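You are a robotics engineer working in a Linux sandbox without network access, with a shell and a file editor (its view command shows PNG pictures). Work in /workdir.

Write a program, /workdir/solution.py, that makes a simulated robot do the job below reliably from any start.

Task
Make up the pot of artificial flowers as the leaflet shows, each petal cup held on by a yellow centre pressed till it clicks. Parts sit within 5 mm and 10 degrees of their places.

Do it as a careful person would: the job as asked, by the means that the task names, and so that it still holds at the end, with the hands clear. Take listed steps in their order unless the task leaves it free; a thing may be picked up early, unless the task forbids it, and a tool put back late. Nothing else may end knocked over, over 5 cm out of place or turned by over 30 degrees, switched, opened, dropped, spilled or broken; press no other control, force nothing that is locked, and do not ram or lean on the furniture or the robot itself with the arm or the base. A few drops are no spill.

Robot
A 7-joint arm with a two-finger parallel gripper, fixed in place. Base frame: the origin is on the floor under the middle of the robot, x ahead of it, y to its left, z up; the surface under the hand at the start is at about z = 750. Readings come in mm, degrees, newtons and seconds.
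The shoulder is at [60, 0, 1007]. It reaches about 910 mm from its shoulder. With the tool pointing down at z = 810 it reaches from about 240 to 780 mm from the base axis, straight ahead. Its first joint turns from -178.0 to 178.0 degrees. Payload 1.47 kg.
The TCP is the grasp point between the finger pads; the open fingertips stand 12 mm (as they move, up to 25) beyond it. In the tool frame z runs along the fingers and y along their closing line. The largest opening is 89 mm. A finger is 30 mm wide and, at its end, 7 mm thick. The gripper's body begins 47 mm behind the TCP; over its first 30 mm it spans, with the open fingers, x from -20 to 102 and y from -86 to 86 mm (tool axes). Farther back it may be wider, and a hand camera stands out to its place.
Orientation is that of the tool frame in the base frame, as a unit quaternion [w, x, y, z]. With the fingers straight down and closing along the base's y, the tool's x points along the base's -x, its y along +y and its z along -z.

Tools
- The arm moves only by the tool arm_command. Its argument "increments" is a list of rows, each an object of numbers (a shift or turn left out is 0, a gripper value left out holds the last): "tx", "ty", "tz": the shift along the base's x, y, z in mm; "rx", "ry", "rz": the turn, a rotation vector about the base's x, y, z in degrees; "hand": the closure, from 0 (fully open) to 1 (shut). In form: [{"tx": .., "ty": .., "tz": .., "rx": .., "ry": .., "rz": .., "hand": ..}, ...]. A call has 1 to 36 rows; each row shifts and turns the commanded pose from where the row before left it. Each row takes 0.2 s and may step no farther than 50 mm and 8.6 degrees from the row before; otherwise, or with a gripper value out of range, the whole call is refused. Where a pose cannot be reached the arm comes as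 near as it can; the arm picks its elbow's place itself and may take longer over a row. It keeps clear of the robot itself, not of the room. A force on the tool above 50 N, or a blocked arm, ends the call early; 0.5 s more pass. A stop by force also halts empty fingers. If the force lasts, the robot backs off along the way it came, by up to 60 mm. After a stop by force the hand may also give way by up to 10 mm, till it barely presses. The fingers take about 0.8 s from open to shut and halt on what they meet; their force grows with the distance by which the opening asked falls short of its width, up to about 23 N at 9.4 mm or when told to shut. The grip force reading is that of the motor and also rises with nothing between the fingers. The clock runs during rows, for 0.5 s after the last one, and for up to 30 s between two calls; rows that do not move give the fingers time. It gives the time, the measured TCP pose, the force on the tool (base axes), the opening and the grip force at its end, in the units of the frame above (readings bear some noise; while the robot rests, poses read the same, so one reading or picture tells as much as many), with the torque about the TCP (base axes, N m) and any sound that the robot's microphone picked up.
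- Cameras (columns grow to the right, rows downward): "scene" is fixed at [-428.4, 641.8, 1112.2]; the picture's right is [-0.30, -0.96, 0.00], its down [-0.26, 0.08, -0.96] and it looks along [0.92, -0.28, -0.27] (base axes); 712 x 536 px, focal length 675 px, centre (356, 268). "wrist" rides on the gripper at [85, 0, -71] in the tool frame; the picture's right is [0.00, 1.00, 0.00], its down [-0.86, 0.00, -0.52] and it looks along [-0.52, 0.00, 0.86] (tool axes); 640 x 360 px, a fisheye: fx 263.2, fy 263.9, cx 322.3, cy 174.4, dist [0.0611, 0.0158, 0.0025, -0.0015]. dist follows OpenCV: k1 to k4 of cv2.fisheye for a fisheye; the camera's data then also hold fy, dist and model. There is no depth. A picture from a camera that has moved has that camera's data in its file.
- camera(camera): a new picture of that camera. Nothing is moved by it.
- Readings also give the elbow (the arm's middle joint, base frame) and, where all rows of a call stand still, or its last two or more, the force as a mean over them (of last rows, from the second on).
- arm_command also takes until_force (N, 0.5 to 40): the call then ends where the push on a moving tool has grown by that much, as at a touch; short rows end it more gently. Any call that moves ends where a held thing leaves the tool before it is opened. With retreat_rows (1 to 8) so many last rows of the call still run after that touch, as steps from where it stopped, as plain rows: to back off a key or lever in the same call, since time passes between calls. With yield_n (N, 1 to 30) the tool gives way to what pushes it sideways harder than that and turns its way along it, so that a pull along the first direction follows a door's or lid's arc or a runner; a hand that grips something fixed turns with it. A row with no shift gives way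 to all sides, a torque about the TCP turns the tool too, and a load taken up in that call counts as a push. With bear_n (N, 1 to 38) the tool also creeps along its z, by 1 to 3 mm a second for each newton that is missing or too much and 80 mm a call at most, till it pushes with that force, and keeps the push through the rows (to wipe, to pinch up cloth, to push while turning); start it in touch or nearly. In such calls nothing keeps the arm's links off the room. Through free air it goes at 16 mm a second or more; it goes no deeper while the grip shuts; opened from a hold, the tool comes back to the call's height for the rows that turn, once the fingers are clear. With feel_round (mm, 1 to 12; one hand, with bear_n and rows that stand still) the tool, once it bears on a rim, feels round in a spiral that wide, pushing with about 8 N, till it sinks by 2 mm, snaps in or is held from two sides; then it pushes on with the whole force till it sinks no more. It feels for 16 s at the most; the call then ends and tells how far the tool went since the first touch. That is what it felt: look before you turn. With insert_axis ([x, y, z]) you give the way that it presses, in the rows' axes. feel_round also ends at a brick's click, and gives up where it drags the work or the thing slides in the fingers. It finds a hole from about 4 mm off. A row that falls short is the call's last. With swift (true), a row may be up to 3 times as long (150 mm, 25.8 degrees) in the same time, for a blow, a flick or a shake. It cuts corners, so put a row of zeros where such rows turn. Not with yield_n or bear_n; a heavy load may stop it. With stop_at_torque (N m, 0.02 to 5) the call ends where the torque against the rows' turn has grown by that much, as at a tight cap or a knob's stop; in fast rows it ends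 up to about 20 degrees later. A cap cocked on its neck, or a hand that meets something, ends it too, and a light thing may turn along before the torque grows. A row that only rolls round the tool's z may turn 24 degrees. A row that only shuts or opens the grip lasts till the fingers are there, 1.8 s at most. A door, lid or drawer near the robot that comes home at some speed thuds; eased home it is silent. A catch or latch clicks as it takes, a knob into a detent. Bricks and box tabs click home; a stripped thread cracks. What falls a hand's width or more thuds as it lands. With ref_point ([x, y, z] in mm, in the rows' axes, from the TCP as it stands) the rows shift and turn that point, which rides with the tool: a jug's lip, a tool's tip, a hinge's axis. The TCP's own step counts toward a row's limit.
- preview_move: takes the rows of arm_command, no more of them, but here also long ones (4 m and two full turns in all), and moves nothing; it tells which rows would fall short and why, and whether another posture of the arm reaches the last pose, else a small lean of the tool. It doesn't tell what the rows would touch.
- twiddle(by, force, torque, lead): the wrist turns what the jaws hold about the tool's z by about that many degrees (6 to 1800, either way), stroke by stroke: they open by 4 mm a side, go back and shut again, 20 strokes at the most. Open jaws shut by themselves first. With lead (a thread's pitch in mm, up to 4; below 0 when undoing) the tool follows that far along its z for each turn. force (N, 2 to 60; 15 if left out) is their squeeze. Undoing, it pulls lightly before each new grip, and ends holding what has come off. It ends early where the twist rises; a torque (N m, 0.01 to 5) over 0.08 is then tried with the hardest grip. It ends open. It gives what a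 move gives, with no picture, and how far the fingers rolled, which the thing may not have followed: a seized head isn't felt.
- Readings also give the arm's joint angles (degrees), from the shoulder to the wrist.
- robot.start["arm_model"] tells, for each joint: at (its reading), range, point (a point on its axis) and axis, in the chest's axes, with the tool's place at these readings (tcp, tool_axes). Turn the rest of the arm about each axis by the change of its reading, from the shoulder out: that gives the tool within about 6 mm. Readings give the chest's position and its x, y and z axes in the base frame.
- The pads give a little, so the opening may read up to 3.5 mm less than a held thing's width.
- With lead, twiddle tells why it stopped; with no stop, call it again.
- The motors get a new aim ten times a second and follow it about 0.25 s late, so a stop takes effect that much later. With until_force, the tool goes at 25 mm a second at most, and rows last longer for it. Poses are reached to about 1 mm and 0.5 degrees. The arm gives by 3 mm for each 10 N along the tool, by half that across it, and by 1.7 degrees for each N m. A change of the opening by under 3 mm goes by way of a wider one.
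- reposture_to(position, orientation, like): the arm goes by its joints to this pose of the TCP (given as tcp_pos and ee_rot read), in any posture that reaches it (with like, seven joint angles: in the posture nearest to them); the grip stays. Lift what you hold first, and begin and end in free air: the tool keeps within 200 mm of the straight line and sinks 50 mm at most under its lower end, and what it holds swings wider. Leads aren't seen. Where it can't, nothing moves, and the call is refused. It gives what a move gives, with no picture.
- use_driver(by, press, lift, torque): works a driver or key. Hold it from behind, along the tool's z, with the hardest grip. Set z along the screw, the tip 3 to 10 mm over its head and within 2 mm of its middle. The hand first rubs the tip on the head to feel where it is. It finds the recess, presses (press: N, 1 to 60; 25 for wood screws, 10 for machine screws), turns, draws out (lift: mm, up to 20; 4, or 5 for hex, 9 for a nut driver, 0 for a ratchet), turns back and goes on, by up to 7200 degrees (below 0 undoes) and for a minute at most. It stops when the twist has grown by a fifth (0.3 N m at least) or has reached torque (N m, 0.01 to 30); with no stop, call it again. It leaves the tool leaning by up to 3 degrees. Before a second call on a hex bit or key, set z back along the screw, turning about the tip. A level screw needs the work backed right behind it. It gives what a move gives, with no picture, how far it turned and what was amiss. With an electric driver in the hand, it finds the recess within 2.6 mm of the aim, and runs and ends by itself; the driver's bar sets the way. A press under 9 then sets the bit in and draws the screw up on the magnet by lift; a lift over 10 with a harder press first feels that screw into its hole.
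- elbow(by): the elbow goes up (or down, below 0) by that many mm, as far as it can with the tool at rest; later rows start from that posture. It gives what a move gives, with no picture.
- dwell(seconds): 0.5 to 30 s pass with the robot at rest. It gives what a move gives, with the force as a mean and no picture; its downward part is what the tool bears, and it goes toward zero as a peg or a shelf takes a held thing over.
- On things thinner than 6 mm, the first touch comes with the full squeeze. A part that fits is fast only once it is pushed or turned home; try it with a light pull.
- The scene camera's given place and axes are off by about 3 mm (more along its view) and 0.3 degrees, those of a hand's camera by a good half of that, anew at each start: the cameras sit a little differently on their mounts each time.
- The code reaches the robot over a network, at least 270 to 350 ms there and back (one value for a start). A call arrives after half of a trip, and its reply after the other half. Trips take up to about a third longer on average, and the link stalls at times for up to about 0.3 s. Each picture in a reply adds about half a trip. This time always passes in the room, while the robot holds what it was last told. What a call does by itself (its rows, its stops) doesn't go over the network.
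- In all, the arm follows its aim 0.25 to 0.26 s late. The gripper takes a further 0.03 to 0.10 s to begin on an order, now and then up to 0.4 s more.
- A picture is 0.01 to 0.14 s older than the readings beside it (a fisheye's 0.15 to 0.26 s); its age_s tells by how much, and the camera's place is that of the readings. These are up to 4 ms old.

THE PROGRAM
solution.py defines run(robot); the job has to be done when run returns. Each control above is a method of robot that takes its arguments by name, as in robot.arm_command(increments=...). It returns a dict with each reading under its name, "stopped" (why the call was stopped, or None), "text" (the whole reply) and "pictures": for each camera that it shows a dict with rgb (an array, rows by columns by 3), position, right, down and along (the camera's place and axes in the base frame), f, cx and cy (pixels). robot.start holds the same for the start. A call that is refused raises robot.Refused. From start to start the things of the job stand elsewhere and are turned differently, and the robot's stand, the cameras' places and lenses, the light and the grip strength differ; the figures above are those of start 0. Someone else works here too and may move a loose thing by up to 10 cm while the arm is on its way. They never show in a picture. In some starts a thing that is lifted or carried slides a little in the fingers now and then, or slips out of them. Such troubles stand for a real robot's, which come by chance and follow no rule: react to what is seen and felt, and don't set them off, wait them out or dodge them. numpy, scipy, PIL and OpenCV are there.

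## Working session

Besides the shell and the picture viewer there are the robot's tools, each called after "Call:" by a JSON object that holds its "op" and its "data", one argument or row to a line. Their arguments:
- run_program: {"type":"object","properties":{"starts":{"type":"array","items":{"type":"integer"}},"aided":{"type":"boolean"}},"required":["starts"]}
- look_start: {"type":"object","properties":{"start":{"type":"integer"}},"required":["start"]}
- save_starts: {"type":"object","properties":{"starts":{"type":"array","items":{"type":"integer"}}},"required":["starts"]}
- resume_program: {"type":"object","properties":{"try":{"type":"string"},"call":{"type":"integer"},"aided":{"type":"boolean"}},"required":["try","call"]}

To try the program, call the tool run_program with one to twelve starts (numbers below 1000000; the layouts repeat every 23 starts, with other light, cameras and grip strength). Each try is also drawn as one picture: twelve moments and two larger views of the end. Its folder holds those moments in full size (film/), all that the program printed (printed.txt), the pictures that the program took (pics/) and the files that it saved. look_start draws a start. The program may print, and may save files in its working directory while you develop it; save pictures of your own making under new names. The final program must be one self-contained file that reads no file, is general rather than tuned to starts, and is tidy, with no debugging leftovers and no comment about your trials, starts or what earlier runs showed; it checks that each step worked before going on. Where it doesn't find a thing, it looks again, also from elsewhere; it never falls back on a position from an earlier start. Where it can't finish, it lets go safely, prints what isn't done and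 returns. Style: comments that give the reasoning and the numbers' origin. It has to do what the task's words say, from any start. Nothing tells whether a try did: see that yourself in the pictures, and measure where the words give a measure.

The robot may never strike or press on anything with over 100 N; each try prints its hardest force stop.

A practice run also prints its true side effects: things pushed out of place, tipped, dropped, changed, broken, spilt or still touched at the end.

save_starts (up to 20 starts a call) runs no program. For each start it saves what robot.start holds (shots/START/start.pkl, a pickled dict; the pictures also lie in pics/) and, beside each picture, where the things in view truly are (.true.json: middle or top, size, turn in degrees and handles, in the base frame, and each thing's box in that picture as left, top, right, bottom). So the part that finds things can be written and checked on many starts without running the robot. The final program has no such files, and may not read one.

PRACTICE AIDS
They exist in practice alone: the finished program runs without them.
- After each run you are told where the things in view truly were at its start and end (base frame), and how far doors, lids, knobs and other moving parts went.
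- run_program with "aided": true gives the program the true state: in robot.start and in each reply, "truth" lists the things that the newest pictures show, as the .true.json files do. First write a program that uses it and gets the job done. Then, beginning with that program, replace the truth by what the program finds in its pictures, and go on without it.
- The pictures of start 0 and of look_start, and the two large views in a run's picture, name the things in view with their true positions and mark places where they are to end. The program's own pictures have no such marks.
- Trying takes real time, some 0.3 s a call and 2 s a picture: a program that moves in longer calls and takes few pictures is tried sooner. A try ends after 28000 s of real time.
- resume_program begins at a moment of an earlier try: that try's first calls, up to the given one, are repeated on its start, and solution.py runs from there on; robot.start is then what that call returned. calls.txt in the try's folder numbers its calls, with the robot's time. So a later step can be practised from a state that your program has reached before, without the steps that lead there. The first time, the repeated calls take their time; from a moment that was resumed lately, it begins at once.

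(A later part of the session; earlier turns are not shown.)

```bash
cd /workdir && ls && wc -l src/*.py && cat lg.sh && cat dev_tail.py
```

```text
__pycache__
build.py
core.py
dev_tail.py
dev_tail_027.txt
e1.py
e10.py
e2.py
e3.py
e4.py
e5.py
e6.py
e7.py
e8.py
e9.py
ed.py
lg.sh
lib0.py
lib1.py
pics
rl.py
runs
shots
sm.py
solution.py
src
src_023
src_026
src_027
src_028
src_029
start0
t1.py
t_brute.py
t_cal.py
t_col.py
t_cup.py
t_cupt.py
t_dbg.py
t_dim.py
t_find.py
t_fk.py
t_flip.py
t_flo.py
t_hang.py
t_held.py
t_lean.py
t_plan.py
t_prof.py
t_prof2.py
t_rough.py
t_rough2.py
t_rough3.py
t_route.py
t_show.py
t_stand.py
t_stats.py
t_tr.py
t_trk.py
t_v.py
t_wander.py
t_wander2.py
t_zoom.py
tl.py
tools_truth.py
v
   133 src/a_geom.py
   139 src/b_picture.py
   349 src/c_parts.py
    94 src/d_fit.py
   267 src/e_find.py
   227 src/f_arm.py
   553 src/g_worker.py
   426 src/h_job.py
  2188 total
#!/bin/bash
# lg.sh RUN pattern before after [nth]
f=runs/$1/log.txt
n=$(grep -n -- "$2" $f | sed -n "${5:-1}p" | cut -d: -f1)
sed -n "$((n-$3>0?n-$3:1)),$((n+$4))p" $f | grep -v "elbow\|out of reach" | sed 's/the force on the tool changed by as much as was asked; the commanded pose now lies on the row.s line, as far along as the tool got//' | cut -c1-${W:-175}


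# ---- dev only
import pickle,time,traceback,os
_L=open('log.txt','w'); _N=[0]; _META=[]; _J=[None]
def _f(x):
    if isinstance(x,Thing): return '<%s %s t%.1f b%.0f s%.2f>'%(x.kind.name.split()[-1],_f(x.pose.along(x.kind.height/2)),x.tilt,bearing(x.pose.z) if x.kind.round else x.pose.yaw,x.score)
    if isinstance(x,(float,np.floating)): return '%.2f'%x
    if isinstance(x,np.ndarray): return '['+' '.join('%.1f'%v if x.size<4 else '%.2f'%v for v in x.ravel())+']'
    if isinstance(x,(list,tuple)): return '('+' '.join(map(_f,x))+')'
    return str(x)
def log(*a): _L.write('c%d p%d '%(_N[0],len(_META)-1)+' '.join(map(_f,a))+'\n'); _L.flush()
_print=print
def print(*a): log('PRINT',*a); _print(*a)
class _R:
    def __init__(s,r): s.r=r; s.start=r.start; s.Refused=r.Refused; s.truth=None
    def drop(s,k):
        j=_J[0]; rows=k['increments']
        if 'truth' not in s.start or not j or not j.arm.holding or 'until_force' in k or len(rows)<8: return None
        if 'todo' not in s.__dict__:
            s.rng=np.random.default_rng(int(s.start['pictures']['wrist']['rgb'].sum())); s.todo=list(_DROP)
        if j.held.kind.name not in s.todo or length(np.sum([[r['tx'],r['ty']] for r in rows],0))<60: return None
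        s.todo.remove(j.held.kind.name); cut=int(len(rows)*s.rng.uniform(.15,.7))
        rows=rows[:cut+2]; rows[cut]['hand']=max(0,1-(j.arm.opening+12)/88.9)
        s.r.arm_command(increments=rows); o=dict(s.r.arm_command(increments=[{'hand':1.0}])); _N[0]+=2
        log('INJECT',j.held.kind.name,cut,np.array(o['tcp_pos']),o['width']); o['stopped']='the held thing left the tool'; return o
    def __getattr__(s,n):
        def f(**k):
            o=s.drop(k) if n=='arm_command' else None
            if o: return o
            if _N[0]>1000 and 'truth' in s.start: raise SystemExit('drill too long')
            o=getattr(s.r,n)(**k); _N[0]+=1
            if n=='camera': s.truth=o.get('truth'); s.last=o['pictures'][k['camera']]
            ex=[l for l in o['text'].split('\n') if l and not l.startswith(('clock','tcp_pos','ee_rot','wrist_force','moment','width','grasp_force','joint','elbow','chest','mean force'))] if n!='camera' else []
            if ex and not ('until_force' in k and len(ex)==1 and o['stopped'] and 'left' not in ex[0]): log('   >>',ex)
            return o
        return f
_DROP=['bud spike']
_grasp=Worker.grasp
def _drilled(s,thing,tool,hold):
    if 'truth' in s.robot.start and thing.kind is STEM and thing.sunk:
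        if not hasattr(s,'drills'):
            s.rng=np.random.default_rng(int(s.robot.start['pictures']['wrist']['rgb'].sum())+1)
            s.drills=[None]*int(s.rng.integers(2))+[0,s.rng.choice([-40,-60,30])]
        d=s.drills.pop(0) if s.drills else None
        if d is not None:
            slant=hold.name[1] if d==0 else d
            h=Hold(s.rng.uniform(127.5,132) if d==0 else 122,4.5,slant,0 if d==0 else -10*np.sign(d),12 if d==0 else 4,14,0,4)
            best=s.picking(thing,[h])[1]
            if best:
                _grasp(s,thing,*best[1:]); log('INJECT pin',d,h.height,s.arm.opening)
                s.hold,s.in_hand=hold,hold.pose
                return
    return _grasp(s,thing,tool,hold)
Worker.grasp=_drilled
_pic=Worker.picture
def _picture(s):
    _J[0]=s
    p=_pic(s); d={k:v for k,v in s.robot.last.items() if k!='rgb'}
    d.update(joints=s.arm.joints,elbow=s.arm.elbow,held=s.held.kind.name if s.held else None,ih=(s.in_hand.p,s.in_hand.R,s.hold.height) if s.held else None,call=_N[0],tcp=p.tool.p,R=p.tool.R,w=s.arm.opening,white=s.white,mount=(s.mount.p,s.mount.R),truth=s.robot.truth,png=cv2.imencode('.png',p.rgb)[1],
        things=[(t.kind.name,)+((lambda q:(q.p,q.R))(p.tool*s.in_hand if t is s.held else t.pose))+(t.sunk,t.home) for t in (s.scene.things if s.scene else [])])
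    _META.append(1)
    with open('shots.pkl','ab') as f: pickle.dump(d,f)
    return p
Worker.picture=_picture
_run=run
def run(robot):
    t0=time.time()
    try: _run(_R(robot))
    except Exception: log(traceback.format_exc()); raise
    finally: log('END cpu %.0f real %.0f'%(time.process_time(),time.time()-t0))
```

```bash
cd /workdir && cat src/f_arm.py
```

```text
# ---------------------------------------------------------------------------------------------------------- the arm

class Setback(Exception):
    """A step went wrong in a way that a new look and another try may mend."""


class Lost(Setback):
    """A thing is not where it was taken to be."""

    def __init__(self, thing, why):
        super().__init__(why)
        self.thing = thing


class Missing(Setback):
    """A thing is nowhere to be seen, so that another try is of no use."""


class Reach:
    """Inverse kinematics for the plain posture (elbow up, third joint at 0), to tell how well a pose can be reached."""

    def __init__(self, start):
        model = start["arm_model"]
        chest = Pose(start["chest position"], np.array(start["chest axes"]).T)
        self.at = np.array(model["at"], float)
        self.points, self.axes = chest.to_world(model["point"]), unit(model["axis"]) @ chest.R.T
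        self.tool = chest * Pose(model["tcp"], frame(model["tool_axes"][2], np.array(model["tool_axes"][0])))

    def forward(self, joints):
        """The tool's places and axes for rows of joint angles, and the Jacobians (turns weighted as at 300 mm)."""
        shift, turned = np.zeros((len(joints), 3)), np.tile(np.eye(3), (len(joints), 1, 1))
        points, axes = [], []
        for point, axis, change in zip(self.points, self.axes, (joints - self.at).T):
            points.append(shift + turned @ point)
            axes.append(turned @ axis)
            turned = turned @ turn(change[:, None] * axis)
            shift = points[-1] - turned @ point
        places = shift + turned @ self.tool.p
        columns = [np.c_[np.cross(axis, places - point), 300 * axis] for point, axis in zip(points, axes)]
        return places, turned @ self.tool.R, np.stack(columns, -1)

    def solve(self, poses):
        """Joint angles for the poses, and a cost: 0 in comfort, rising near a joint's end, a straight elbow or a
        straight wrist, and infinite out of reach."""
        places, axes = np.array([pose.p for pose in poses]), np.array([pose.R for pose in poses])
        wrists = places - WRIST_LENGTH * axes[..., 2] - self.points[0]
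        joints = np.tile([0.0, 0, 0, 105, 0, 70, 0], (len(poses), 1))
        joints[:, 0] = bearing(wrists)
        joints[:, 6] = wrap(joints[:, 0] - twist(axes))
        for _ in range(22):
            at, turned, jacobian = self.forward(joints)
            error = np.c_[places - at, 300 * np.radians(turn_vector(axes @ np.swapaxes(turned, 1, 2)))]
            jacobian[..., 2] = 0
            lifted = np.linalg.solve(jacobian @ np.swapaxes(jacobian, 1, 2) + 100 * np.eye(6), error[..., None])
            step = np.degrees(np.swapaxes(jacobian, 1, 2) @ lifted)[..., 0]
            joints += step / np.maximum(np.abs(step).max(1, keepdims=True) / 25, 1)
            if length(error).max() < 0.5:
                break
        joints = wrap(joints)
        strain = np.max([ramp(joints[:, 3], 45, 18), ramp(joints[:, 3], 168, 180.5), ramp(joints[:, 5], 28, 10),
                         ramp(joints[:, 5], 145, 168), ramp(np.abs(joints[:, 4]), 95, 140),
                         ramp(np.abs(joints[:, 6]), 150, 170), ramp(np.abs(joints[:, 1]), 85, 110)], 0)
        return joints, np.where((length(error) < 1) & (strain < 1), 4 * strain ** 2, np.inf)

    def sweep(self, start, end, step, turn_step, eased=True):
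        """Poses on the way between two sets of joint angles, the start left out. Joints that turn evenly stay within
        their ranges, so all of the way is in reach."""
        places, axes, _ = self.forward(np.linspace(start, end, 11))
        turned = length(turn_vector(axes[1:] @ np.swapaxes(axes[:-1], 1, 2)))
        rows = 10 * max(length(np.diff(places, axis=0)).max() / step, turned.max() / turn_step)
        return list(map(Pose, *self.forward(start + (end - start) * shares(rows, eased)[:, None])[:2]))


def twist(axes):
    """The bearing that the tool's x has once the tool is swung to point straight down."""
    return np.degrees(np.arctan2(axes[..., 1, 0] + axes[..., 0, 1], axes[..., 0, 0] - axes[..., 1, 1]))


def tool_axes(lean, yaw):
    """Tool axes from straight down with x at that bearing, then swung by the level rotation vector `lean`."""
    return turn(lean) @ frame(-UP, heading(yaw))


def shares(rows, eased):
    """How much of a way is done after each row. Easing in and out keeps the lagging arm on the way."""
    count = int(rows * (np.pi / 2 if eased else 1) + 0.999) or 1
    even = np.arange(1, count + 1) / count
    return (1 - cos(180 * even)) / 2 if eased else even


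def leg(start, goal, step, turn_step, eased=True):
    """Poses on the straight way from start to goal, the start left out."""
    change = turn_vector(goal.R @ start.R.T)
    return [Pose(start.p + (goal.p - start.p) * share, turn(change * share) @ start.R)
            for share in shares(max(length(goal.p - start.p) / step, length(change) / turn_step), eased)]


class Arm:
    """Moves and readings. `aim` is the commanded pose, from which the robot counts its rows; `pose` the measured one."""

    def __init__(self, robot):
        self.robot = robot
        self.reach = Reach(robot.start)
        self.holding = False
        self.wary = False               # the room or the held part is not as known, so that every move goes by feel
        self.note(robot.start)
        self.aim = self.pose

    def note(self, reply):
        w, x, y, z = reply["ee_rot"]
        self.pose = Pose(reply["tcp_pos"], Rotation.from_quat([x, y, z, w]).as_matrix())
        self.opening, self.joints = reply["width"], reply["joint angles"]
        self.force, self.elbow = np.array(reply["wrist_force"]), np.array(reply["elbow"])
        self.stopped, self.text = reply["stopped"], reply["text"]

    def call(self, control, **arguments):
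        try:
            self.note(getattr(self.robot, control)(**arguments))
        except self.robot.Refused as why:
            raise Setback(f"the robot refused a move ({why})")

    def follow(self, poses, until_force=None):
        """Commands the poses in turn. False if the robot stopped early."""
        limit = {"until_force": until_force or 6} if until_force or self.wary else {}
        for first in range(0, len(poses), 36):
            start, some = self.aim, poses[first:first + 36]
            changes = [np.r_[b.p - a.p, turn_vector(b.R @ a.R.T)] for a, b in zip([start] + some, some)]
            rows = [dict(zip(("tx", "ty", "tz", "rx", "ry", "rz"), map(float, change))) for change in changes]
            self.call("arm_command", increments=rows, **limit)
            self.aim = some[-1]
            if self.stopped:
                # After a touch the commanded pose stays on its line, where the tool has got to.
                way = unit(self.aim.p - start.p)
                on_line = Pose(start.p + way * (way @ (self.pose.p - start.p)), self.aim.R)
                self.aim = on_line if until_force else self.pose
            self.check_hold()
            if self.stopped:
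                self.wary = self.wary or not until_force
                return False
        return True

    def check_hold(self):
        """The thinnest thing to hold is a 4 mm pin, and the pads give by up to 3.5 mm on it."""
        if self.holding and self.opening < 1.5:
            self.holding = False
            raise Setback("it slipped out of the fingers")

    def straight(self, goal, step=12.0):
        """A short move through free air."""
        if not self.follow(leg(self.aim, goal, step, 5.0)):
            raise Setback(f"the arm was stopped: {self.stopped}")

    def feel(self, goal, step, force):
        """A straight move that ends at a touch, by `step` mm a row (0.2 s). True if nothing was touched."""
        return self.follow(leg(self.aim, goal, step, 2.0, eased=False), until_force=force)

    def settle(self, goal, point, free, tolerance):
        """Nudges until a point (tool frame) is where the goal pose has it, but for an error along `free`. The joints
        stick and slip, so each nudge lands anew within about 1 mm, while the reading is good to 0.1 mm."""
        for _ in range(12):
            error = goal.to_world(point) - self.pose.to_world(point)
            if length(error - free * (free @ error)) < tolerance and length(error) < 1.5:
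                break
            self.aim = self.aim.moved(-0.6 * error)
            self.follow([goal])
            tolerance += 0.03

    def grip(self, opening):
        closure = float(np.clip(1 - opening / FULL_OPENING, 0, 1))
        self.call("arm_command", increments=[{"hand": closure}])

    def raise_elbow(self):
        """The elbow drifts sideways from move to move. It is brought up again before it gets near things or takes a
        joint to its end."""
        shoulder = self.reach.points[1]
        line = self.pose.along(-WRIST_LENGTH) - shoulder
        if angle(np.cross(line, self.elbow - shoulder), np.cross(line, UP)) > 30:
            self.call("elbow", by=150)

    def swing_to(self, goal):
        """Goes by the joints into the plain posture. The path is not known, so both ends have to be high."""
        joints, _ = self.reach.solve([goal])
        x, y, z, w = map(float, Rotation.from_matrix(goal.R).as_quat())
        self.call("reposture_to", position=goal.p.tolist(), orientation=[w, x, y, z], like=joints[0].tolist())
        self.aim = self.pose if self.stopped else goal
        self.check_hold()


class Room:
    """The free space round the known things, to check poses of the hand and of what it holds."""
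    FAR = 20.0

    def __init__(self, scene, without=()):
        self.scene = scene
        balls = [np.array([[0, 0, 0, 0.0]])] + [thing.balls() for thing in scene.things if thing not in without]
        if scene.leaflet:
            # The face is checked as a plane; its rim could reach in between the corners of the hand's boxes.
            share = np.linspace(0, 1, 50)[:, None]
            top, side = leaning(LEAFLET_LEAN, 0) * LEAFLET_SLOPE, heading(90) * LEAFLET_HALF
            rim = np.r_[top * share + side, top * share - side, top + side * (2 * share - 1)]
            balls.append(np.c_[scene.leaflet.pose.to_world(rim), np.full(len(rim), 4.0)])
        self.balls = np.concatenate(balls)
        self.tree = cKDTree(self.balls[:, :3])

    def flat_gap(self, points, radii=0.0):
        """The gap to the table, the mat and the leaflet. The ground's height is known best, so it counts 4 mm more."""
        ground = np.where(self.scene.beyond_mat(points) < 4, MAT_Z, TABLE_Z)
        gaps = points[:, 2] - ground + 4
        if self.scene.leaflet:
            gaps = np.minimum(gaps, self.scene.before_leaflet(points) - 3)
        return (gaps - radii).min()

    def hand_gap(self, tool, opening):
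        boxes = hand_boxes(opening)
        local = tool.to_local(self.balls[:, :3])
        local[:, 1] = np.abs(local[:, 1])
        near = ((local > boxes[:, 0].min(0) - self.FAR) & (local < boxes[:, 1].max(0) + self.FAR)).all(1)
        beyond = np.maximum(boxes[:, 0] - local[near, None], local[near, None] - boxes[:, 1])
        gaps = length(np.maximum(beyond, 0)) + np.minimum(beyond.max(-1), 0) - self.balls[near, 3:]
        return min(gaps.min(initial=self.FAR), self.flat_gap(tool.to_world(box_corners(boxes).reshape(-1, 3))))

    def part_gap(self, kind, pose):
        points, radii = pose.to_world(kind.balls[:, :3]), kind.balls[:, 3]
        distances, which = self.tree.query(points)
        return min((distances - radii - self.balls[which, 3]).min(), self.flat_gap(points, radii), self.FAR)
```

```bash
cd /workdir && cat src/g_worker.py
```

```text
# ---------------------------------------------------------------------------------------------------------- handling

class Hold:
    """A way to hold a part. The pads pinch it `height` above its foot, where it is `width` wide; that point lies
    `across` from the pads' middle line and `depth` from their tips. The foot points `slant` degrees off the fingers'
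    direction, toward the camera. The fingers come and go `play` wider than the part, and have got it if they shut to
    within `leeway` of its width."""

    def __init__(self, height, width, slant, across, depth, play, cost, leeway):
        self.height, self.width, self.play, self.cost, self.leeway = height, width, play, cost, leeway
        self.pinch = np.array([across, 0, tip_reach(width) - depth])
        foot = np.array([sin(slant), 0, cos(slant)])
        self.pose = Pose(self.pinch + foot * height, frame(-foot, np.array([cos(slant), 0, -sin(slant)])))
        self.name = (height, int(slant), across, depth, play)  #dev


def holds(height, width, slants, acrosses, depth, cost=0.0, leeway=4.0):
    """Holds at one height. The first slant and offset are the best liked, and ample play is liked better than little."""
    return [Hold(height, width, slant, across, depth, play, cost + 0.3 * i + 0.4 * j + 0.8 * k, leeway)
            for i, slant in enumerate(slants) for j, across in enumerate(acrosses) for k, play in enumerate((14, 8, 5))]


# To be put in, a part is held near its top, so that the fingers stay above what is in the pot already, and with its foot
# in the camera's view. A centre is pinched with a corner of the pads: their whole width would wedge in the cup's rim
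# as they open. If it reads any thinner than it is, it has been caught by its rounded top.
HOLDS = {
    BLOCK: holds(28, 58, (0,), (0, 10, -10), 6),
    SPRIG: holds(96, 12, (45, 55, 35, 65), (9,), 6),
    STEM: holds(110, 14, (0, 15, -15), (0,), 12) + holds(110, 14, (50, 60, 40), (-12,), 4, 1.0),
    SPIKE: holds(155, 15, (0, 15, -15), (0,), 9) + holds(150, 15, (45, 38, 49), (-12,), 4, 1.0),
    CUP: holds(17, 48, (0,), (0,), 10) + holds(17, 48, (0, -10, -20), (0,), 7, 0.7),
    CENTRE: holds(18, 12.3, (-24, -30), (-9,), 4, leeway=0.7) + holds(18, 12.3, (24,), (9,), 4, 1.5, leeway=0.7)
    + holds(20, 12.3, (-15,), (-8,), 3.5, 1.5, leeway=0.7) + holds(20, 12.3, (15,), (8,), 3.5, 3.0, leeway=0.7)}
# What lies on its side is taken at a slant and tipped up; past 40 degrees toward it, the camera would meet the mat.
UPENDING_HOLDS = {CENTRE: holds(20, 12.3, (35, 28, 40), (-11.5,), 4), BLOCK: holds(24, 58, (-55, 35, -63, 28), (0,), 6)}
# Holds that serve only to carry a part to a free spot, from where it can be taken as above.
ACROSS_SPRIG = np.array([77, 95, 60, 110, 45, 130])
SHIFTING_HOLDS = {
    BLOCK: UPENDING_HOLDS[BLOCK] + holds(26, 58, (20, -20), (0,), 10) + holds(10, 58, (125, -145), (0,), 6)
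    + holds(17, 58, (90, -90, 70, -70, 110, -110), (0,), 0) + holds(6, 58, (180,), (0,), 6),
    SPRIG: [hold for side in (1, -1) for hold in
            holds(96, 12, side * ACROSS_SPRIG[:-1], (side * 10,), 5) + holds(36, 6, side * ACROSS_SPRIG, (side * -11,), 4)
            + holds(26, 6, side * ACROSS_SPRIG, (side * -10, 0), 4, 0.3) + holds(26, 6, side * ACROSS_SPRIG, (side * 10,), 4, 4.0)
            + holds(9, 6, side * ACROSS_SPRIG, (10, -10), 4, 1.5)],
    STEM: holds(110, 14, (88, -88), (0, 10, -10), 5) + holds(65, 6, (88, -88), (0,), 2)
    + holds(25, 6, (88, -88), (0,), 2, 1.0),
    SPIKE: holds(140, 15, (88, -88), (0, 10, -10), 5) + holds(95, 6, (88, -88), (0,), 2, 1.0),
    CUP: holds(17, 48, (0, 15, -15, 30, -30, 45, -45), (0,), 10) + holds(14, 48, (125, 118), (-10,), 4)
    + holds(14, 48, (-145,), (10,), 4, 0.5),
    CENTRE: UPENDING_HOLDS[CENTRE] + holds(18, 12.3, (0, 15, -15, 30, -30), (0,), 6)
    + holds(12, 12.3, (90, -90), (0, 10, -10), 4.5, 1.0) + holds(12, 12.3, (60, -120, -145, -155), (-11.5,), 4, 1.5)
    + holds(7, 12.3, (180, -160), (-8,), 4)}
# The tilts at which a part may be let go, and those at which it then comes to rest. A cup's weight is low, so that it
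# rolls back onto its base from its side; a centre that stands on its head is left to topple.
LETTING_GO = {BLOCK: {0: 0, 90: 90}, SPRIG: {78: 78}, STEM: {88: 88}, SPIKE: {88: 88}, CUP: {0: 0, 88: 0},
              CENTRE: {0: 0, 90: 90, 125: 90}}


def tightness(gap, ample):
    """The cost of a gap: nothing if it is ample, and infinite under 1 mm."""
    return np.inf if gap < 1 else 5 * ramp(gap, ample, 1) ** 2


def way_out(pose):
    """A standing part comes and goes along itself, a lying one straight up."""
    return pose.z if pose.z[2] > 0.7 else UP


def set_on_mat(kind, spot, axes):
    """The pose of a part with these axes that touches the mat, its middle over the spot."""
    pose = Pose(spot - axes[:, 2] * kind.height / 2, axes)
    return pose.moved(UP * (MAT_Z - (pose.to_world(kind.balls[:, :3])[:, 2] - kind.balls[:, 3]).min()))


def tools_round(kind, pose, held, step):
    """The tool's poses with a part at `pose`, rolled round the part's axis; `held` is the part in the tool frame. The
    fingers point downward by 20 degrees at the least."""
    if kind.round:
        pose = Pose(pose.p, frame(pose.z, UP if abs(pose.z[2]) < 0.995 else EAST))
    rolls, tool = pose.R @ turn(UP * np.arange(0, 360, step if kind.round else kind.symmetry)[:, None]), held.inverse()
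    return [Pose(pose.p + axes @ tool.p, axes @ tool.R) for axes in rolls if axes[2] @ tool.z < -sin(20)]


class Worker:
    """Looks at things, picks them up and puts them down, clear of all else."""

    def __init__(self, robot):
        self.robot, self.arm = robot, Arm(robot)
        camera = robot.start["pictures"]["wrist"]
        self.mount = self.arm.pose.inverse() * Pose(camera["position"],
                                                    np.array([camera[axis] for axis in ("right", "down", "along")]).T)
        self.white = np.array([1.0, 1.0, 0.92])         # indoor light, until the mat has been seen
        self.scene = None
        self.held = self.hold = self.in_hand = None     # the thing, how it was taken, its pose in the tool frame
        self.failures = []                              # tool poses at which a move or a grasp went wrong

    # ---- moving

    def gap(self, room, tool):
        gap = room.hand_gap(tool, self.arm.opening)
        return min(gap, room.part_gap(self.held.kind, tool * self.in_hand)) if self.held else gap

    def cheapest(self, options, penalty, away=None):
        """The best of (cost, tool pose, ...) options, with reach, earlier failures and `penalty(option)` added:
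        (cost, option). The pose has to be in reach also when it is shifted by `away(option)`."""
        best, options = (np.inf, None), sorted(options, key=lambda option: option[0])
        while options and options[0][0] < best[0]:
            some, options = options[:60], options[60:]
            tools = [option[1] for option in some] + [option[1].moved(away(option)) for option in some if away]
            strains = self.arm.reach.solve(tools)[1] + [self.failure_cost(tool) for tool in tools]
            costs = [option[0] for option in some] + strains.reshape(-1, len(some)).max(0)
            for number in np.argsort(costs):
                if costs[number] >= best[0]:
                    break
                best = min(best, (costs[number] + penalty(some[number]), some[number]), key=lambda b: b[0])
        return best

    def failure_cost(self, tool):
        """What went wrong once may be chance, so it is not ruled out; but other ways are tried first."""
        return 4.0 * sum(length(tool.p - old.p) < 25 and np.sum(tool.R * old.R) > 1 + 2 * cos(25)
                         for old in self.failures)

    def detour(self, tool):
        """A small cost for leaning the tool and for turning it far from how it stands."""
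        cosines = np.clip([-tool.z[2], (np.sum(tool.R * self.arm.aim.R) - 1) / 2], -1, 1)
        return np.degrees(np.arccos(cosines)) @ [1 / 70, 1 / 250]

    def clear_route(self, goal, ample):
        """Sets of joint angles that lead to the goal, with an `ample` gap to all things, or near the ends nearly as
        much as they have. Ways grow from both ends until they meet: first straight up, then by random steps."""
        arm, room, ends = self.arm, Room(self.scene, [self.held]), (self.arm.aim, goal)
        gaps = [self.gap(room, end) - 2 for end in ends]

        def clear(start, end):
            return all(self.gap(room, pose) >= min([ample] + [gap for at, gap in zip(ends, gaps)
                                                              if length(pose.p - at.p) < 130])
                       for pose in arm.reach.sweep(start, end, 12, 5, eased=False)[::-1])

        joints = arm.reach.solve(ends)[0]
        joints[0, 6] = arm.joints[6] + wrap(joints[0, 6] - arm.joints[6])
        if length(arm.reach.forward(joints[:1])[0][0] - arm.aim.p) > 3:
            return None
        if clear(*joints):
            return list(joints)
        ways = [[([each], end)] for each, end in zip(joints, ends)]
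        for number in range(200):
            grown, others = ways[number % 2], ways[1 - number % 2]
            if number < 20:
                way, pose = grown[0]
                pose = pose.moved(UP * (max(end.p[2] for end in ends) + 30 * (number // 2) - pose.p[2]))
            else:
                way, pose = grown[RANDOM.integers(len(grown))]
                pose = pose.moved(RANDOM.normal(0, 45, 3) + UP * 40 - heading(bearing(pose.p)) * 15)
            (via,), (strain,) = arm.reach.solve([pose])
            if strain < np.inf and len(way) < 4 and clear(way[-1], via):
                grown.append((way + [via], pose))
                for other, _ in others[:-4:-1]:
                    if clear(via, other[-1]):
                        return (way + [via] + other[::-1])[::-1 if number % 2 else 1]
        return None

    def travel(self, goal):
        """Goes to a pose by a clear route; where the arm falls short or meets something, once more from high above."""
        arm = self.arm
        arm.raise_elbow()
        for _ in range(2):
            route = self.clear_route(goal, 14) or self.clear_route(goal, 6)
            if route and arm.follow([pose for start, end in zip(route, route[1:]) if np.abs(end - start).max() > 0.2
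                                     for pose in arm.reach.sweep(start, end, 45, 8.0)] + [goal]):
                if length(arm.pose.p - goal.p) > 2.5:
                    arm.aim = arm.pose
                    if length(arm.pose.p - goal.p) < 15:
                        arm.straight(goal)
                if length(arm.pose.p - goal.p) < 4 and length(turn_vector(arm.pose.R @ goal.R.T)) < 2:
                    return
            log("travel: reposture", bool(route), goal.p, arm.pose.p, arm.joints)  #dev
            self.failures.append(goal)
            self.stand_over(bearing(goal.p))
        raise Setback("there is no clear way there")

    def stand_over(self, toward):
        """Rises above all that is on the table (the leaflet ends at z = 1020) and takes the plain posture, looking down
        on the table at that bearing."""
        arm = self.arm
        arm.aim = arm.pose
        height = 1110 + (self.held.kind.height if self.held else 0) / 2
        if arm.pose.p[2] < height:
            arm.straight(arm.aim.moved(UP * min(height - arm.pose.p[2], 100)), 40)
            level = arm.pose.p[:2] * np.clip(length(arm.pose.p[:2]), 380, 620) / length(arm.pose.p[:2])
            arm.straight(Pose([*level, height], arm.aim.R), 40)
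        arm.swing_to(Pose(heading(toward) * 510 + UP * height, tool_axes(heading(toward - 90) * 24, toward)))

    # ---- looking

    def picture(self):
        """A picture from where the arm rests. The camera's place is reckoned from the tool's, which the rows steer."""
        data = self.robot.camera(camera="wrist")["pictures"]["wrist"]
        return Picture(data, self.arm.pose, self.arm.opening, self.white, self.mount)

    def look(self, target, distance, slant, sides, yaw=None):
        """A picture of a point from about that distance and slant, from one of the bearings `sides`. The point shows
        above the fingers; with a short part in them, above that too, and with a long one, beside it."""
        beside = bool(self.held) and self.held.kind.long
        aim = turn([18 * beside, 0, 0]) @ turn([0, CAMERA_PITCH - (22 if self.held else 8), 0])
        options = []
        for farther, steeper, aside in [(0, 0, 0), (0, 0, 25), (0, 0, -25), (0, 12, 0), (50, 0, 0), (60, 15, 40),
                                        (60, 15, -40), (130, slant, 0)]:
            for side in sides:
                out = leaning(max(slant - steeper, 0), side + aside)
                for facing in np.arange(0, 360, 30.0):
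                    axes = frame(-out, heading(facing)) @ aim
                    tool = Pose(target + out * (distance + farther) - axes @ CAMERA_AT, axes)
                    cost = farther / 40 + steeper / 12 + abs(aside) / 35 + self.detour(tool)
                    options.append((cost + (0 if yaw is None else abs(wrap(facing - yaw)) / 20), tool))
        room = Room(self.scene, [self.held])
        _, best = self.cheapest(options, lambda option: tightness(self.gap(room, option[1]) - 9, 10))
        if best is None:
            raise Setback("there is no clear place to look from")
        self.travel(best[1])
        return self.picture()

    def survey(self, spread=0.0, shift=0.0):
        """Eight pictures from 330 mm over the mat, in two rows; they overlap so that several show each place."""
        mat, pictures = self.scene.mat.pose, []
        spots = [(-140, y) for y in (300, 100, -100, -300)] + [(50, y) for y in (-300, -100, 100, 300)]
        if mat.to_local(self.arm.pose.p)[1] < 0:
            spots = [(x, -y) for x, y in spots]
        for x, y in spots:
            options = []
            for lean in (24, 16, 8, 32, 0):
                for inward in (0, 0.15, 0.3, 0.5):
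                    axes = tool_axes(heading(mat.yaw - 90) * lean, mat.yaw)
                    at = mat.to_world(np.array([x + np.sign(x) * spread, y + shift, 0]) * (1 - inward) + UP * 330)
                    options.append((abs(lean - 24) / 16 + inward * 5, Pose(at - axes @ CAMERA_AT, axes)))
            room = Room(self.scene, [self.held])
            _, best = self.cheapest(options, lambda option: tightness(self.gap(room, option[1]) - 9, 10))
            if best:
                self.travel(best[1])
                pictures.append(self.picture())
        return pictures

    def inspect(self, thing):
        """Fits a loose thing anew in close pictures from two sides, since older ones may show it where it no longer is.
        A long part that lies is seen from its flanks, a short one from over its ends, a cup from over its opening.
        Where it turns out to rest otherwise than was thought, the pictures are taken again."""
        scene, kind = self.scene, thing.kind
< truncated lines 249-299 >
... costs `afterward`: (cost, (cost, tool, hold))."""
        room, later = Room(self.scene, [thing, without]), {}
        options = [(hold.cost + self.detour(tool) + abs(tool.R[2, 1]) * 3, tool, hold)
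                   for hold in choices for tool in tools_round(thing.kind, thing.pose, hold.pose, 10.0)]

        def penalty(option):
            _, tool, hold = option
            gap = room.hand_gap(tool, hold.width)
            for back in (0, 15, 30, 50):
                if gap >= 1:
                    gap = min(gap, room.hand_gap(tool.moved(-tool.z * back), hold.width + hold.play))
            if gap < 1:
                return np.inf
            if hold not in later:
                later[hold] = afterward(hold)
            return tightness(gap, 8) + later[hold]
        return self.cheapest(options, penalty, lambda option: -option[1].z * 50)

    def free_seats(self, thing):
        """Poses on the mat's freest spots in which a part can rest and be taken again: (cost, pose)."""
        kind, mat = thing.kind, self.scene.mat.pose
        room = Room(self.scene, [thing])
        spots = level_grid(mat, *(np.arange(40 - h, h - 39, 12.0) for h in MAT_HALF)).reshape(-1, 3)
        free = np.minimum(cKDTree(room.balls[:, :2]).query(spots[:, :2])[0], 70)
        free -= np.abs(length(spots[:, :2]) - 500) / 15
        seats = []
        for _ in range(7):
            spot = spots[free.argmax()]
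            free[length(spots - spot) < 55] = -np.inf
            for tilt, rest in LETTING_GO[kind].items():
                for toward in bearing(-spot) + np.array([0, 35, -35, 70, -70, 105, -105] if tilt else [0]):
                    pose, after = (set_on_mat(kind, spot, frame(leaning(each, toward), UP if each else heading(toward)))
                                   for each in (tilt, rest))
                    cost = tightness(room.part_gap(kind, pose.moved(UP * 12)) - 4, 12)
                    if cost < np.inf:
                        again = UPENDING_HOLDS[kind] if rest == 90 else HOLDS[kind]
                        cost += self.picking(Thing(kind, after), again, without=thing)[0]
                    # A short part is laid on its side only where the hand cannot stand it up.
                    seats.append((cost + 8 * (tilt > 0 and not kind.long), pose))
        seats = sorted((seat for seat in seats if seat[0] < np.inf), key=lambda seat: seat[0])
        return [seat for tilt in LETTING_GO[kind]
                for seat in [seat for seat in seats if abs(angle(seat[1].z, UP) - tilt) < 1][:16]]

    @staticmethod
    def aligned(kind, tool, in_hand, pose):
        """The tool pose nearest to `tool` that has the part at `pose`, but for a turn that changes nothing."""
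        now = tool * in_hand
        turned = swing(now.z, pose.z)
        if not kind.round:
            turned = turn(-pose.z * wrap(bearing(turned @ now.R[:, 0] @ pose.R), kind.symmetry)) @ turned
        return Pose(pose.p - turned @ tool.R @ in_hand.p, turned @ tool.R)

    # ---- taking and leaving

    def grasp(self, thing, tool, hold):
        """Takes a thing, lifts it clear and measures it in the fingers. A last picture from 45 mm off shows whether it
        is still there; that view may be a poor one, so in doubt it is inspected once more."""
        arm, kind = self.arm, thing.kind
        arm.grip(hold.width + hold.play)
        self.travel(tool.moved(-tool.z * 45))
        picture, planned = self.picture(), thing.middle
        log("pregrasp", thing, "scores", [match(thing, [p]) for p in thing.views + [picture]])  #dev
        if self.shows(thing, [picture]):
            self.scene.fit_resting(thing, thing.views + [picture], 0.5)
        else:
            self.inspect(thing)
            if length(thing.middle - planned) > 5:
                raise Setback(f"the {kind.name} has moved")
            self.travel(tool.moved(-tool.z * 45))
        tool = self.aligned(kind, tool, hold.pose, thing.pose)
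        stops = [arm.aim] + [tool.moved(-tool.z * far) for far in (35, 8, 0)]
        way = [pose for a, b, step in zip(stops, stops[1:], (5, 5, 2)) for pose in leg(a, b, step, 2.0, eased=False)]
        back = tool.moved(-tool.z * 45)
        self.failures.append(tool)
        if arm.follow(way, until_force=3):
            arm.settle(tool, hold.pinch, 0 * UP, 0.7 if kind is CENTRE else 1.2)
        elif length(arm.pose.p - tool.p) > 2:
            log("met", hold.name, arm.pose.R.T @ (arm.pose.p - tool.p), arm.pose.R.T @ arm.force)  #dev
            arm.straight(back)
            raise Setback(f"a finger met something on its way to the {kind.name}")
        arm.grip(0)
        log("grasp", hold.name, "width", arm.opening, "force", arm.force, "err", arm.pose.p - tool.p)  #dev
        if abs(arm.opening - hold.width) > hold.leeway:
            arm.grip(hold.width + hold.play)
            arm.straight(back)
            raise Setback(f"the fingers missed the {kind.name}")
        self.failures.pop()
        self.held, self.hold, arm.holding = thing, hold, True
        # Shutting centres the part between the pads and lines it up with them.
        seen = arm.pose.inverse() * thing.pose
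        axes = swing(seen.z, seen.z * [1, 0, 1]) @ seen.R
        self.in_hand = Pose(seen.along(hold.height) * [1, 0, 1] - axes[:, 2] * hold.height, axes)
        self.lift()

    def lift(self):
        """Draws the held part out of its holder, or lifts it the way that clears its neighbours best until it is free."""
        arm, thing = self.arm, self.held
        way = thing.pose.z * (thing.sunk + 14)
        if not thing.sunk:
            room, fars = Room(self.scene, [thing]), np.array([12, 25, 40, 60, 85, 115])
            ways = [UP, *leaning(40, np.arange(0, 360, 45.0))] + ([thing.pose.z] if thing.tilt < 75 else [])
            gaps = np.array([[min(self.gap(room, arm.aim.moved(way * far)), 6) for far in fars] for way in ways])
            best = np.argmax(gaps @ [3, 3, 3, 1, 1, 1] / 12 - 1.2 * np.sign(np.arange(len(ways))))
            way = ways[best] * fars[1:][np.argmax(gaps[best, 1:] > min(gaps[best, 1:].max() - 1, 4))]
        thing.sunk = 0.0
        if not arm.feel(arm.aim.moved(way), 4, 8):
            raise Setback(f"the {thing.kind.name} is caught")

    def caught_by_pin(self):
        """Fingers that have shut by 5 mm more on a stem have let its head through. They are then on its pin, which
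        takes a slide of 15 to 24 mm. True if that has newly happened."""
        if self.held.kind is not STEM or self.arm.opening > self.hold.width - 5:
            return False
        log("by the pin", self.arm.opening)  #dev
        self.hold, self.in_hand = copy.copy(self.hold), self.in_hand * Pose(-UP * 19)
        self.hold.width = self.arm.opening
        return True

    def measure_held(self, picture):
        """Fits the held part in a picture: first as it was, then as if it had slid. False if it does not show well. The
        camera lies in the plane between the pads, so of a shift in that plane it sees only the part across its view;
        a larger one is taken to have gone downward."""
        self.caught_by_pin()
        tool, kind, pinch = picture.tool, self.held.kind, picture.tool.to_world(self.hold.pinch)
        y, pose, long = tool.R[:, 1], tool * self.in_hand, kind.long
        small = np.r_[shifts(0.8, unit(np.cross(y, pinch - picture.camera.p))), shifts(0.7, y),
                      turns(1.5 if long else 0.5, y), turns(1.0 if long else 0.5, np.cross(y, pose.z))]
        if not kind.round:
            small = np.r_[small, turns(1.5, pose.z)]
        tries = [Thing(Foot(kind) if long else kind, pose) for _ in range(2)]
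        fit(tries[0], [picture], small, pinch, (3.0, 2.0, 1.0), contrast=0.6)
        fit(tries[1], [picture], np.r_[small, shifts(4, unit(UP - y * y[2])), turns(6, y)], pinch, (8.0, 4.0, 2.0, 1.0),
            contrast=0.6)
        best = tries[1] if tries[1].score > tries[0].score + 0.05 else tries[0]
        now = tool.inverse() * best.pose
        shows = match(Thing(Foot(kind, alone=True), best.pose), [picture], 0.6) if long else best.score
        log("held", best, "foot", now.p - self.in_hand.p, "turn", angle(now.z, self.in_hand.z), [t.score for t in tries], "shows", shows)  #dev
        if shows > 0.3:
            self.in_hand = now
        return shows > 0.3

    def measure_clearly(self):
        """Measures the held part; a long one with nothing but the mat or the table behind its foot."""
        arm, kind, room = self.arm, self.held.kind, Room(self.scene, [self.held])

        def clutter(tool):
            foot = tool.to_world(self.in_hand.p)
            sight = unit(foot - tool.to_world(CAMERA_AT))
            if sight[2] > -0.3:
                return np.inf
            line = foot + sight * np.linspace(0, (TABLE_Z - foot[2]) / sight[2], 20)[:, None]
            edge = abs(self.scene.beyond_mat(line[-1]))
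            return tightness(min(room.tree.query(line)[0].min(), edge, self.scene.before_leaflet(line[-1])) - 10, 10)

        if (not kind.long or clutter(arm.pose) < 1) and self.measure_held(self.picture()):
            return
        for nearest_spot in (25, 90):
            options = []
            for shift in level_grid(Pose(0 * UP), *2 * [np.arange(-200, 201, 25.0)]).reshape(-1, 3):
                for up in (0, 40, 90):
                    if length(shift) >= nearest_spot:
                        options.append(((length(shift) + up) / 60, arm.aim.moved(shift + UP * up)))
            _, best = self.cheapest(options, lambda option: clutter(option[1])
                                    + tightness(self.gap(room, option[1]) - 9, 10))
            if best:
                self.travel(best[1])
            if self.measure_held(self.picture()):
                return
        arm.wary = True
        raise Setback(f"the {kind.name} does not show in the fingers")

    def release(self, play):
        """Opens by `play`, and draws the fingers off along the part and back."""
        arm, thing = self.arm, self.held
        thing.pose = arm.pose * self.in_hand
        self.held, arm.holding = None, False
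        arm.grip(arm.opening + play)
        away = unit(way_out(thing.pose) - arm.aim.z)
        arm.feel(arm.aim.moved(away * 16), 4, 3)
        arm.straight(arm.aim.moved(away * 29))

    def put_down(self, seats=None):
        """Sets the held part down by feel on a free spot of the mat. Where the hand cannot lay it flat, it is let go
        with one end on the mat, as nearly flat as may be. One that may stick out anywhere is felt down from its whole
        length above."""
        arm, thing, kind = self.arm, self.held, self.held.kind
        seats = seats or self.free_seats(thing)
        leaned = [(cost + 2 + off / 10, set_on_mat(kind, seat.along(kind.height / 2), swing(seat.z, way) @ seat.R))
                  for cost, seat in seats for off in (22, 45)
                  for way in [leaning(abs(angle(seat.z, UP) - off), bearing(seat.z if seat.z[2] < 0.7 else seat.p))]]
        hanging = [(cost + 20, set_on_mat(kind, seat.p, tool_axes(0 * UP, bearing(seat.p)) @ self.in_hand.R))
                   for cost, seat in seats]
        rise = 24 + kind.height * arm.wary
        _, best = self.placing(kind, self.in_hand, self.hold.width + 8, seats + leaned + hanging, [thing], max(rise, 55))
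        if best is None:
            raise Setback(f"there is no free spot for the {kind.name}")
        _, tool, seat = best
        if arm.wary:
            self.stand_over(bearing(arm.pose.p))
        self.travel(tool.moved(UP * rise))
        if arm.feel(tool.moved(UP * 7), 4, 2):
            arm.feel(tool.moved(-UP * 8), 1.2, 1.5)
        log("put down", kind.name, seat.p, angle(seat.z, UP), "at", (arm.pose.p - tool.p), bool(arm.stopped))  #dev
        self.release(8)
        thing.pose = seat
        self.inspect(thing)

    def pushes(self, thing):
        """Level pushes of 30 mm that would bring a part to where it can be grasped: (cost, point, direction). A long
        part swings like a rod on a table, round a point that is the farther off, the nearer its middle it is pushed."""
        kind, pose, room = thing.kind, thing.pose, Room(self.scene, [thing])
        for way in heading(bearing(pose.z) + (np.array([90, -90]) if kind.long else np.arange(0, 360, 45))):
            for off in (-0.35, -0.2, -0.07, 0.07, 0.2, 0.35) if kind.long else (0,):
                point, after = pose.along(kind.height * (0.5 + off)), pose.moved(way * 30)
                if off:
                    pivot = pose.along(kind.height * (0.5 - 0.1 / off))
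                    turned = swing((point - pivot) * [1, 1, 0], (point + way * 30 - pivot) * [1, 1, 0])
                    after = Pose(pivot + turned @ (pose.p - pivot), turned @ pose.R)
                if room.part_gap(kind, after) > min(room.part_gap(kind, pose), 0) - 3:
                    cost = self.picking(Thing(kind, after), SHIFTING_HOLDS[kind] + HOLDS[kind], without=thing)[0]
                    yield min(cost, 15), point, way

    def nudge(self, thing):
        """Pushes a part that no grasp gets at with the shut fingertips, 3 mm over the ground."""
        arm, room, others, options = self.arm, Room(self.scene), Room(self.scene, [thing]), []
        leans = [0 * UP] + [heading(toward) * lean for lean in (20, 40, 58) for toward in range(0, 360, 45)]
        for cost, point, way in self.pushes(thing):
            for axes in [tool_axes(lean, bearing(way) + yaw) for lean in leans for yaw in (90, -90, 0, 180)]:
                for off in range(12, 62, 6):
                    tips = np.r_[(point - way * off)[:2], self.scene.ground(point) + 3 + np.abs(axes[2, :2]) @ [16, 7]]
                    tool = Pose(tips - axes[:, 2] * tip_reach(0), axes)
                    options.append((cost + off / 8 + self.detour(tool), tool, way * (off + 18)))

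        def penalty(option):
            _, tool, stroke = option
            gap = Room.FAR
            for where, shift in [(room, -tool.z * far) for far in (0, 15, 30, 50)] \
                    + [(others, stroke * share) for share in (0.33, 0.67, 1)]:
                gap = min(gap, where.hand_gap(tool.moved(shift), 0)) if gap >= 1 else gap
            return tightness(gap, 5)
        _, best = self.cheapest(options, penalty, lambda option: -option[1].z * 50)
        if best is None:
            raise Setback(f"the {thing.kind.name} cannot be grasped where it is")
        _, tool, stroke = best
        way = unit(stroke)
        log("nudge", best[0], thing.pose.to_local(tool.along(25)), way, angle(tool.z, -UP), room.hand_gap(tool, 0))  #dev
        arm.grip(0)
        self.travel(tool.moved(-tool.z * 45))
        self.failures.append(tool)
        if arm.feel(tool, 4, 3):
            arm.feel(tool.moved(stroke), 2, 2)
            thing.pose = thing.pose.moved(way * 15 * (not arm.stopped))
            arm.straight(arm.aim.moved(-way * 4))
        arm.straight(arm.aim.moved(-tool.z * 45))
        self.inspect(thing)
```

```bash
cd /workdir && sed -n 244,302p src/g_worker.py
```

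```text
    def inspect(self, thing):
        """Fits a loose thing anew in close pictures from two sides, since older ones may show it where it no longer is.
        A long part that lies is seen from its flanks, a short one from over its ends, a cup from over its opening.
        Where it turns out to rest otherwise than was thought, the pictures are taken again."""
        scene, kind = self.scene, thing.kind
        for _ in range(3):
            before = Thing(kind, thing.pose)
            slant, toward, sides = (30 if kind.long or kind is CENTRE else 20), bearing(thing.middle), ([0, 180], [90, 270])
            if 15 < thing.tilt < 135:
                toward = bearing(thing.pose.z)
                slant, sides = {CUP: (35, ([30], [-30])), BLOCK: (45, ([180], [0])),
                                CENTRE: (20, ([180], [0]))}.get(kind, (30, ([90], [-90])))
            thing.views = [self.look(thing.pose.along(kind.height * 0.6), 125 + kind.height * 0.5, slant,
                                     toward + np.array(side)) for side in sides]
            scene.fit_resting(thing, thing.views)
            if not thing.sunk and (thing.score < 0.8 or not kind.long and thing.tilt > 45):
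                other = scene.explain(kind, thing.middle, thing.views)
                if other and other.score > thing.score + 0.03 and scene.borne_out(other, thing.views, thing):
                    thing.pose, thing.score = other.pose, other.score
            if kind is CENTRE and wrong_way_round(thing, thing.views):
                thing.pose = thing.upended().pose
            log("inspect", thing, "moved", thing.middle - before.middle, "scores", [match(thing, [p]) for p in thing.views])  #dev
            if not self.shows(thing, thing.views):
                raise Lost(thing, f"the {kind.name} is not where it was taken to be")
            if abs(thing.pose.z @ before.pose.z) > cos(25) and length(thing.middle - before.middle) < 20:
                return

    @staticmethod
    def shows(thing, pictures):
        return match(thing, pictures) > 0.85 * LEAST_SCORE[thing.kind]

    # ---- planning

    def placing(self, kind, in_hand, opening, seats, without, rise=55.0):
        """The best tool pose that puts a part so held on one of the (cost, pose) seats, coming from `rise` above it:
        (cost, (cost, tool, seat))."""
        room = Room(self.scene, without)
        options = [(cost + angle(tool.z, -UP) / 50 + self.facing_cost(kind, tool, seat), tool, seat)
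                   for cost, seat in seats for tool in tools_round(kind, seat, in_hand, 15.0)]

        def penalty(option):
            _, tool, seat = option
            return tightness(min(room.hand_gap(tool.moved(way_out(seat) * up), opening)
                                 for up in np.arange(0, rise + 1, 27.5)), 10)
        return self.cheapest(options, penalty, lambda option: way_out(option[2]) * rise)

    @staticmethod
    def facing_cost(kind, tool, seat):
        """A lying part is laid down with the pads level. From over the pot's middle, the camera sees a side hole past
        the leaves, and the head of the stem in it against the plain mat."""
        if seat.z[2] < 0.75:
            return abs(tool.R[2, 1]) * 5
        return angle(tool.R[:, 0], -seat.z * [1, 1, 0]) / 70 if kind is not SPRIG and seat.z[2] < 0.999 else 0.0

    def picking(self, thing, choices, afterward=lambda hold: 0.0, without=None):
        """The best grasp of a thing, counting what each hold costs `afterward`: (cost, (cost, tool, hold))."""
        room, later = Room(self.scene, [thing, without]), {}
        options = [(hold.cost + self.detour(tool) + abs(tool.R[2, 1]) * 3, tool, hold)
                   for hold in choices for tool in tools_round(thing.kind, thing.pose, hold.pose, 10.0)]
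```

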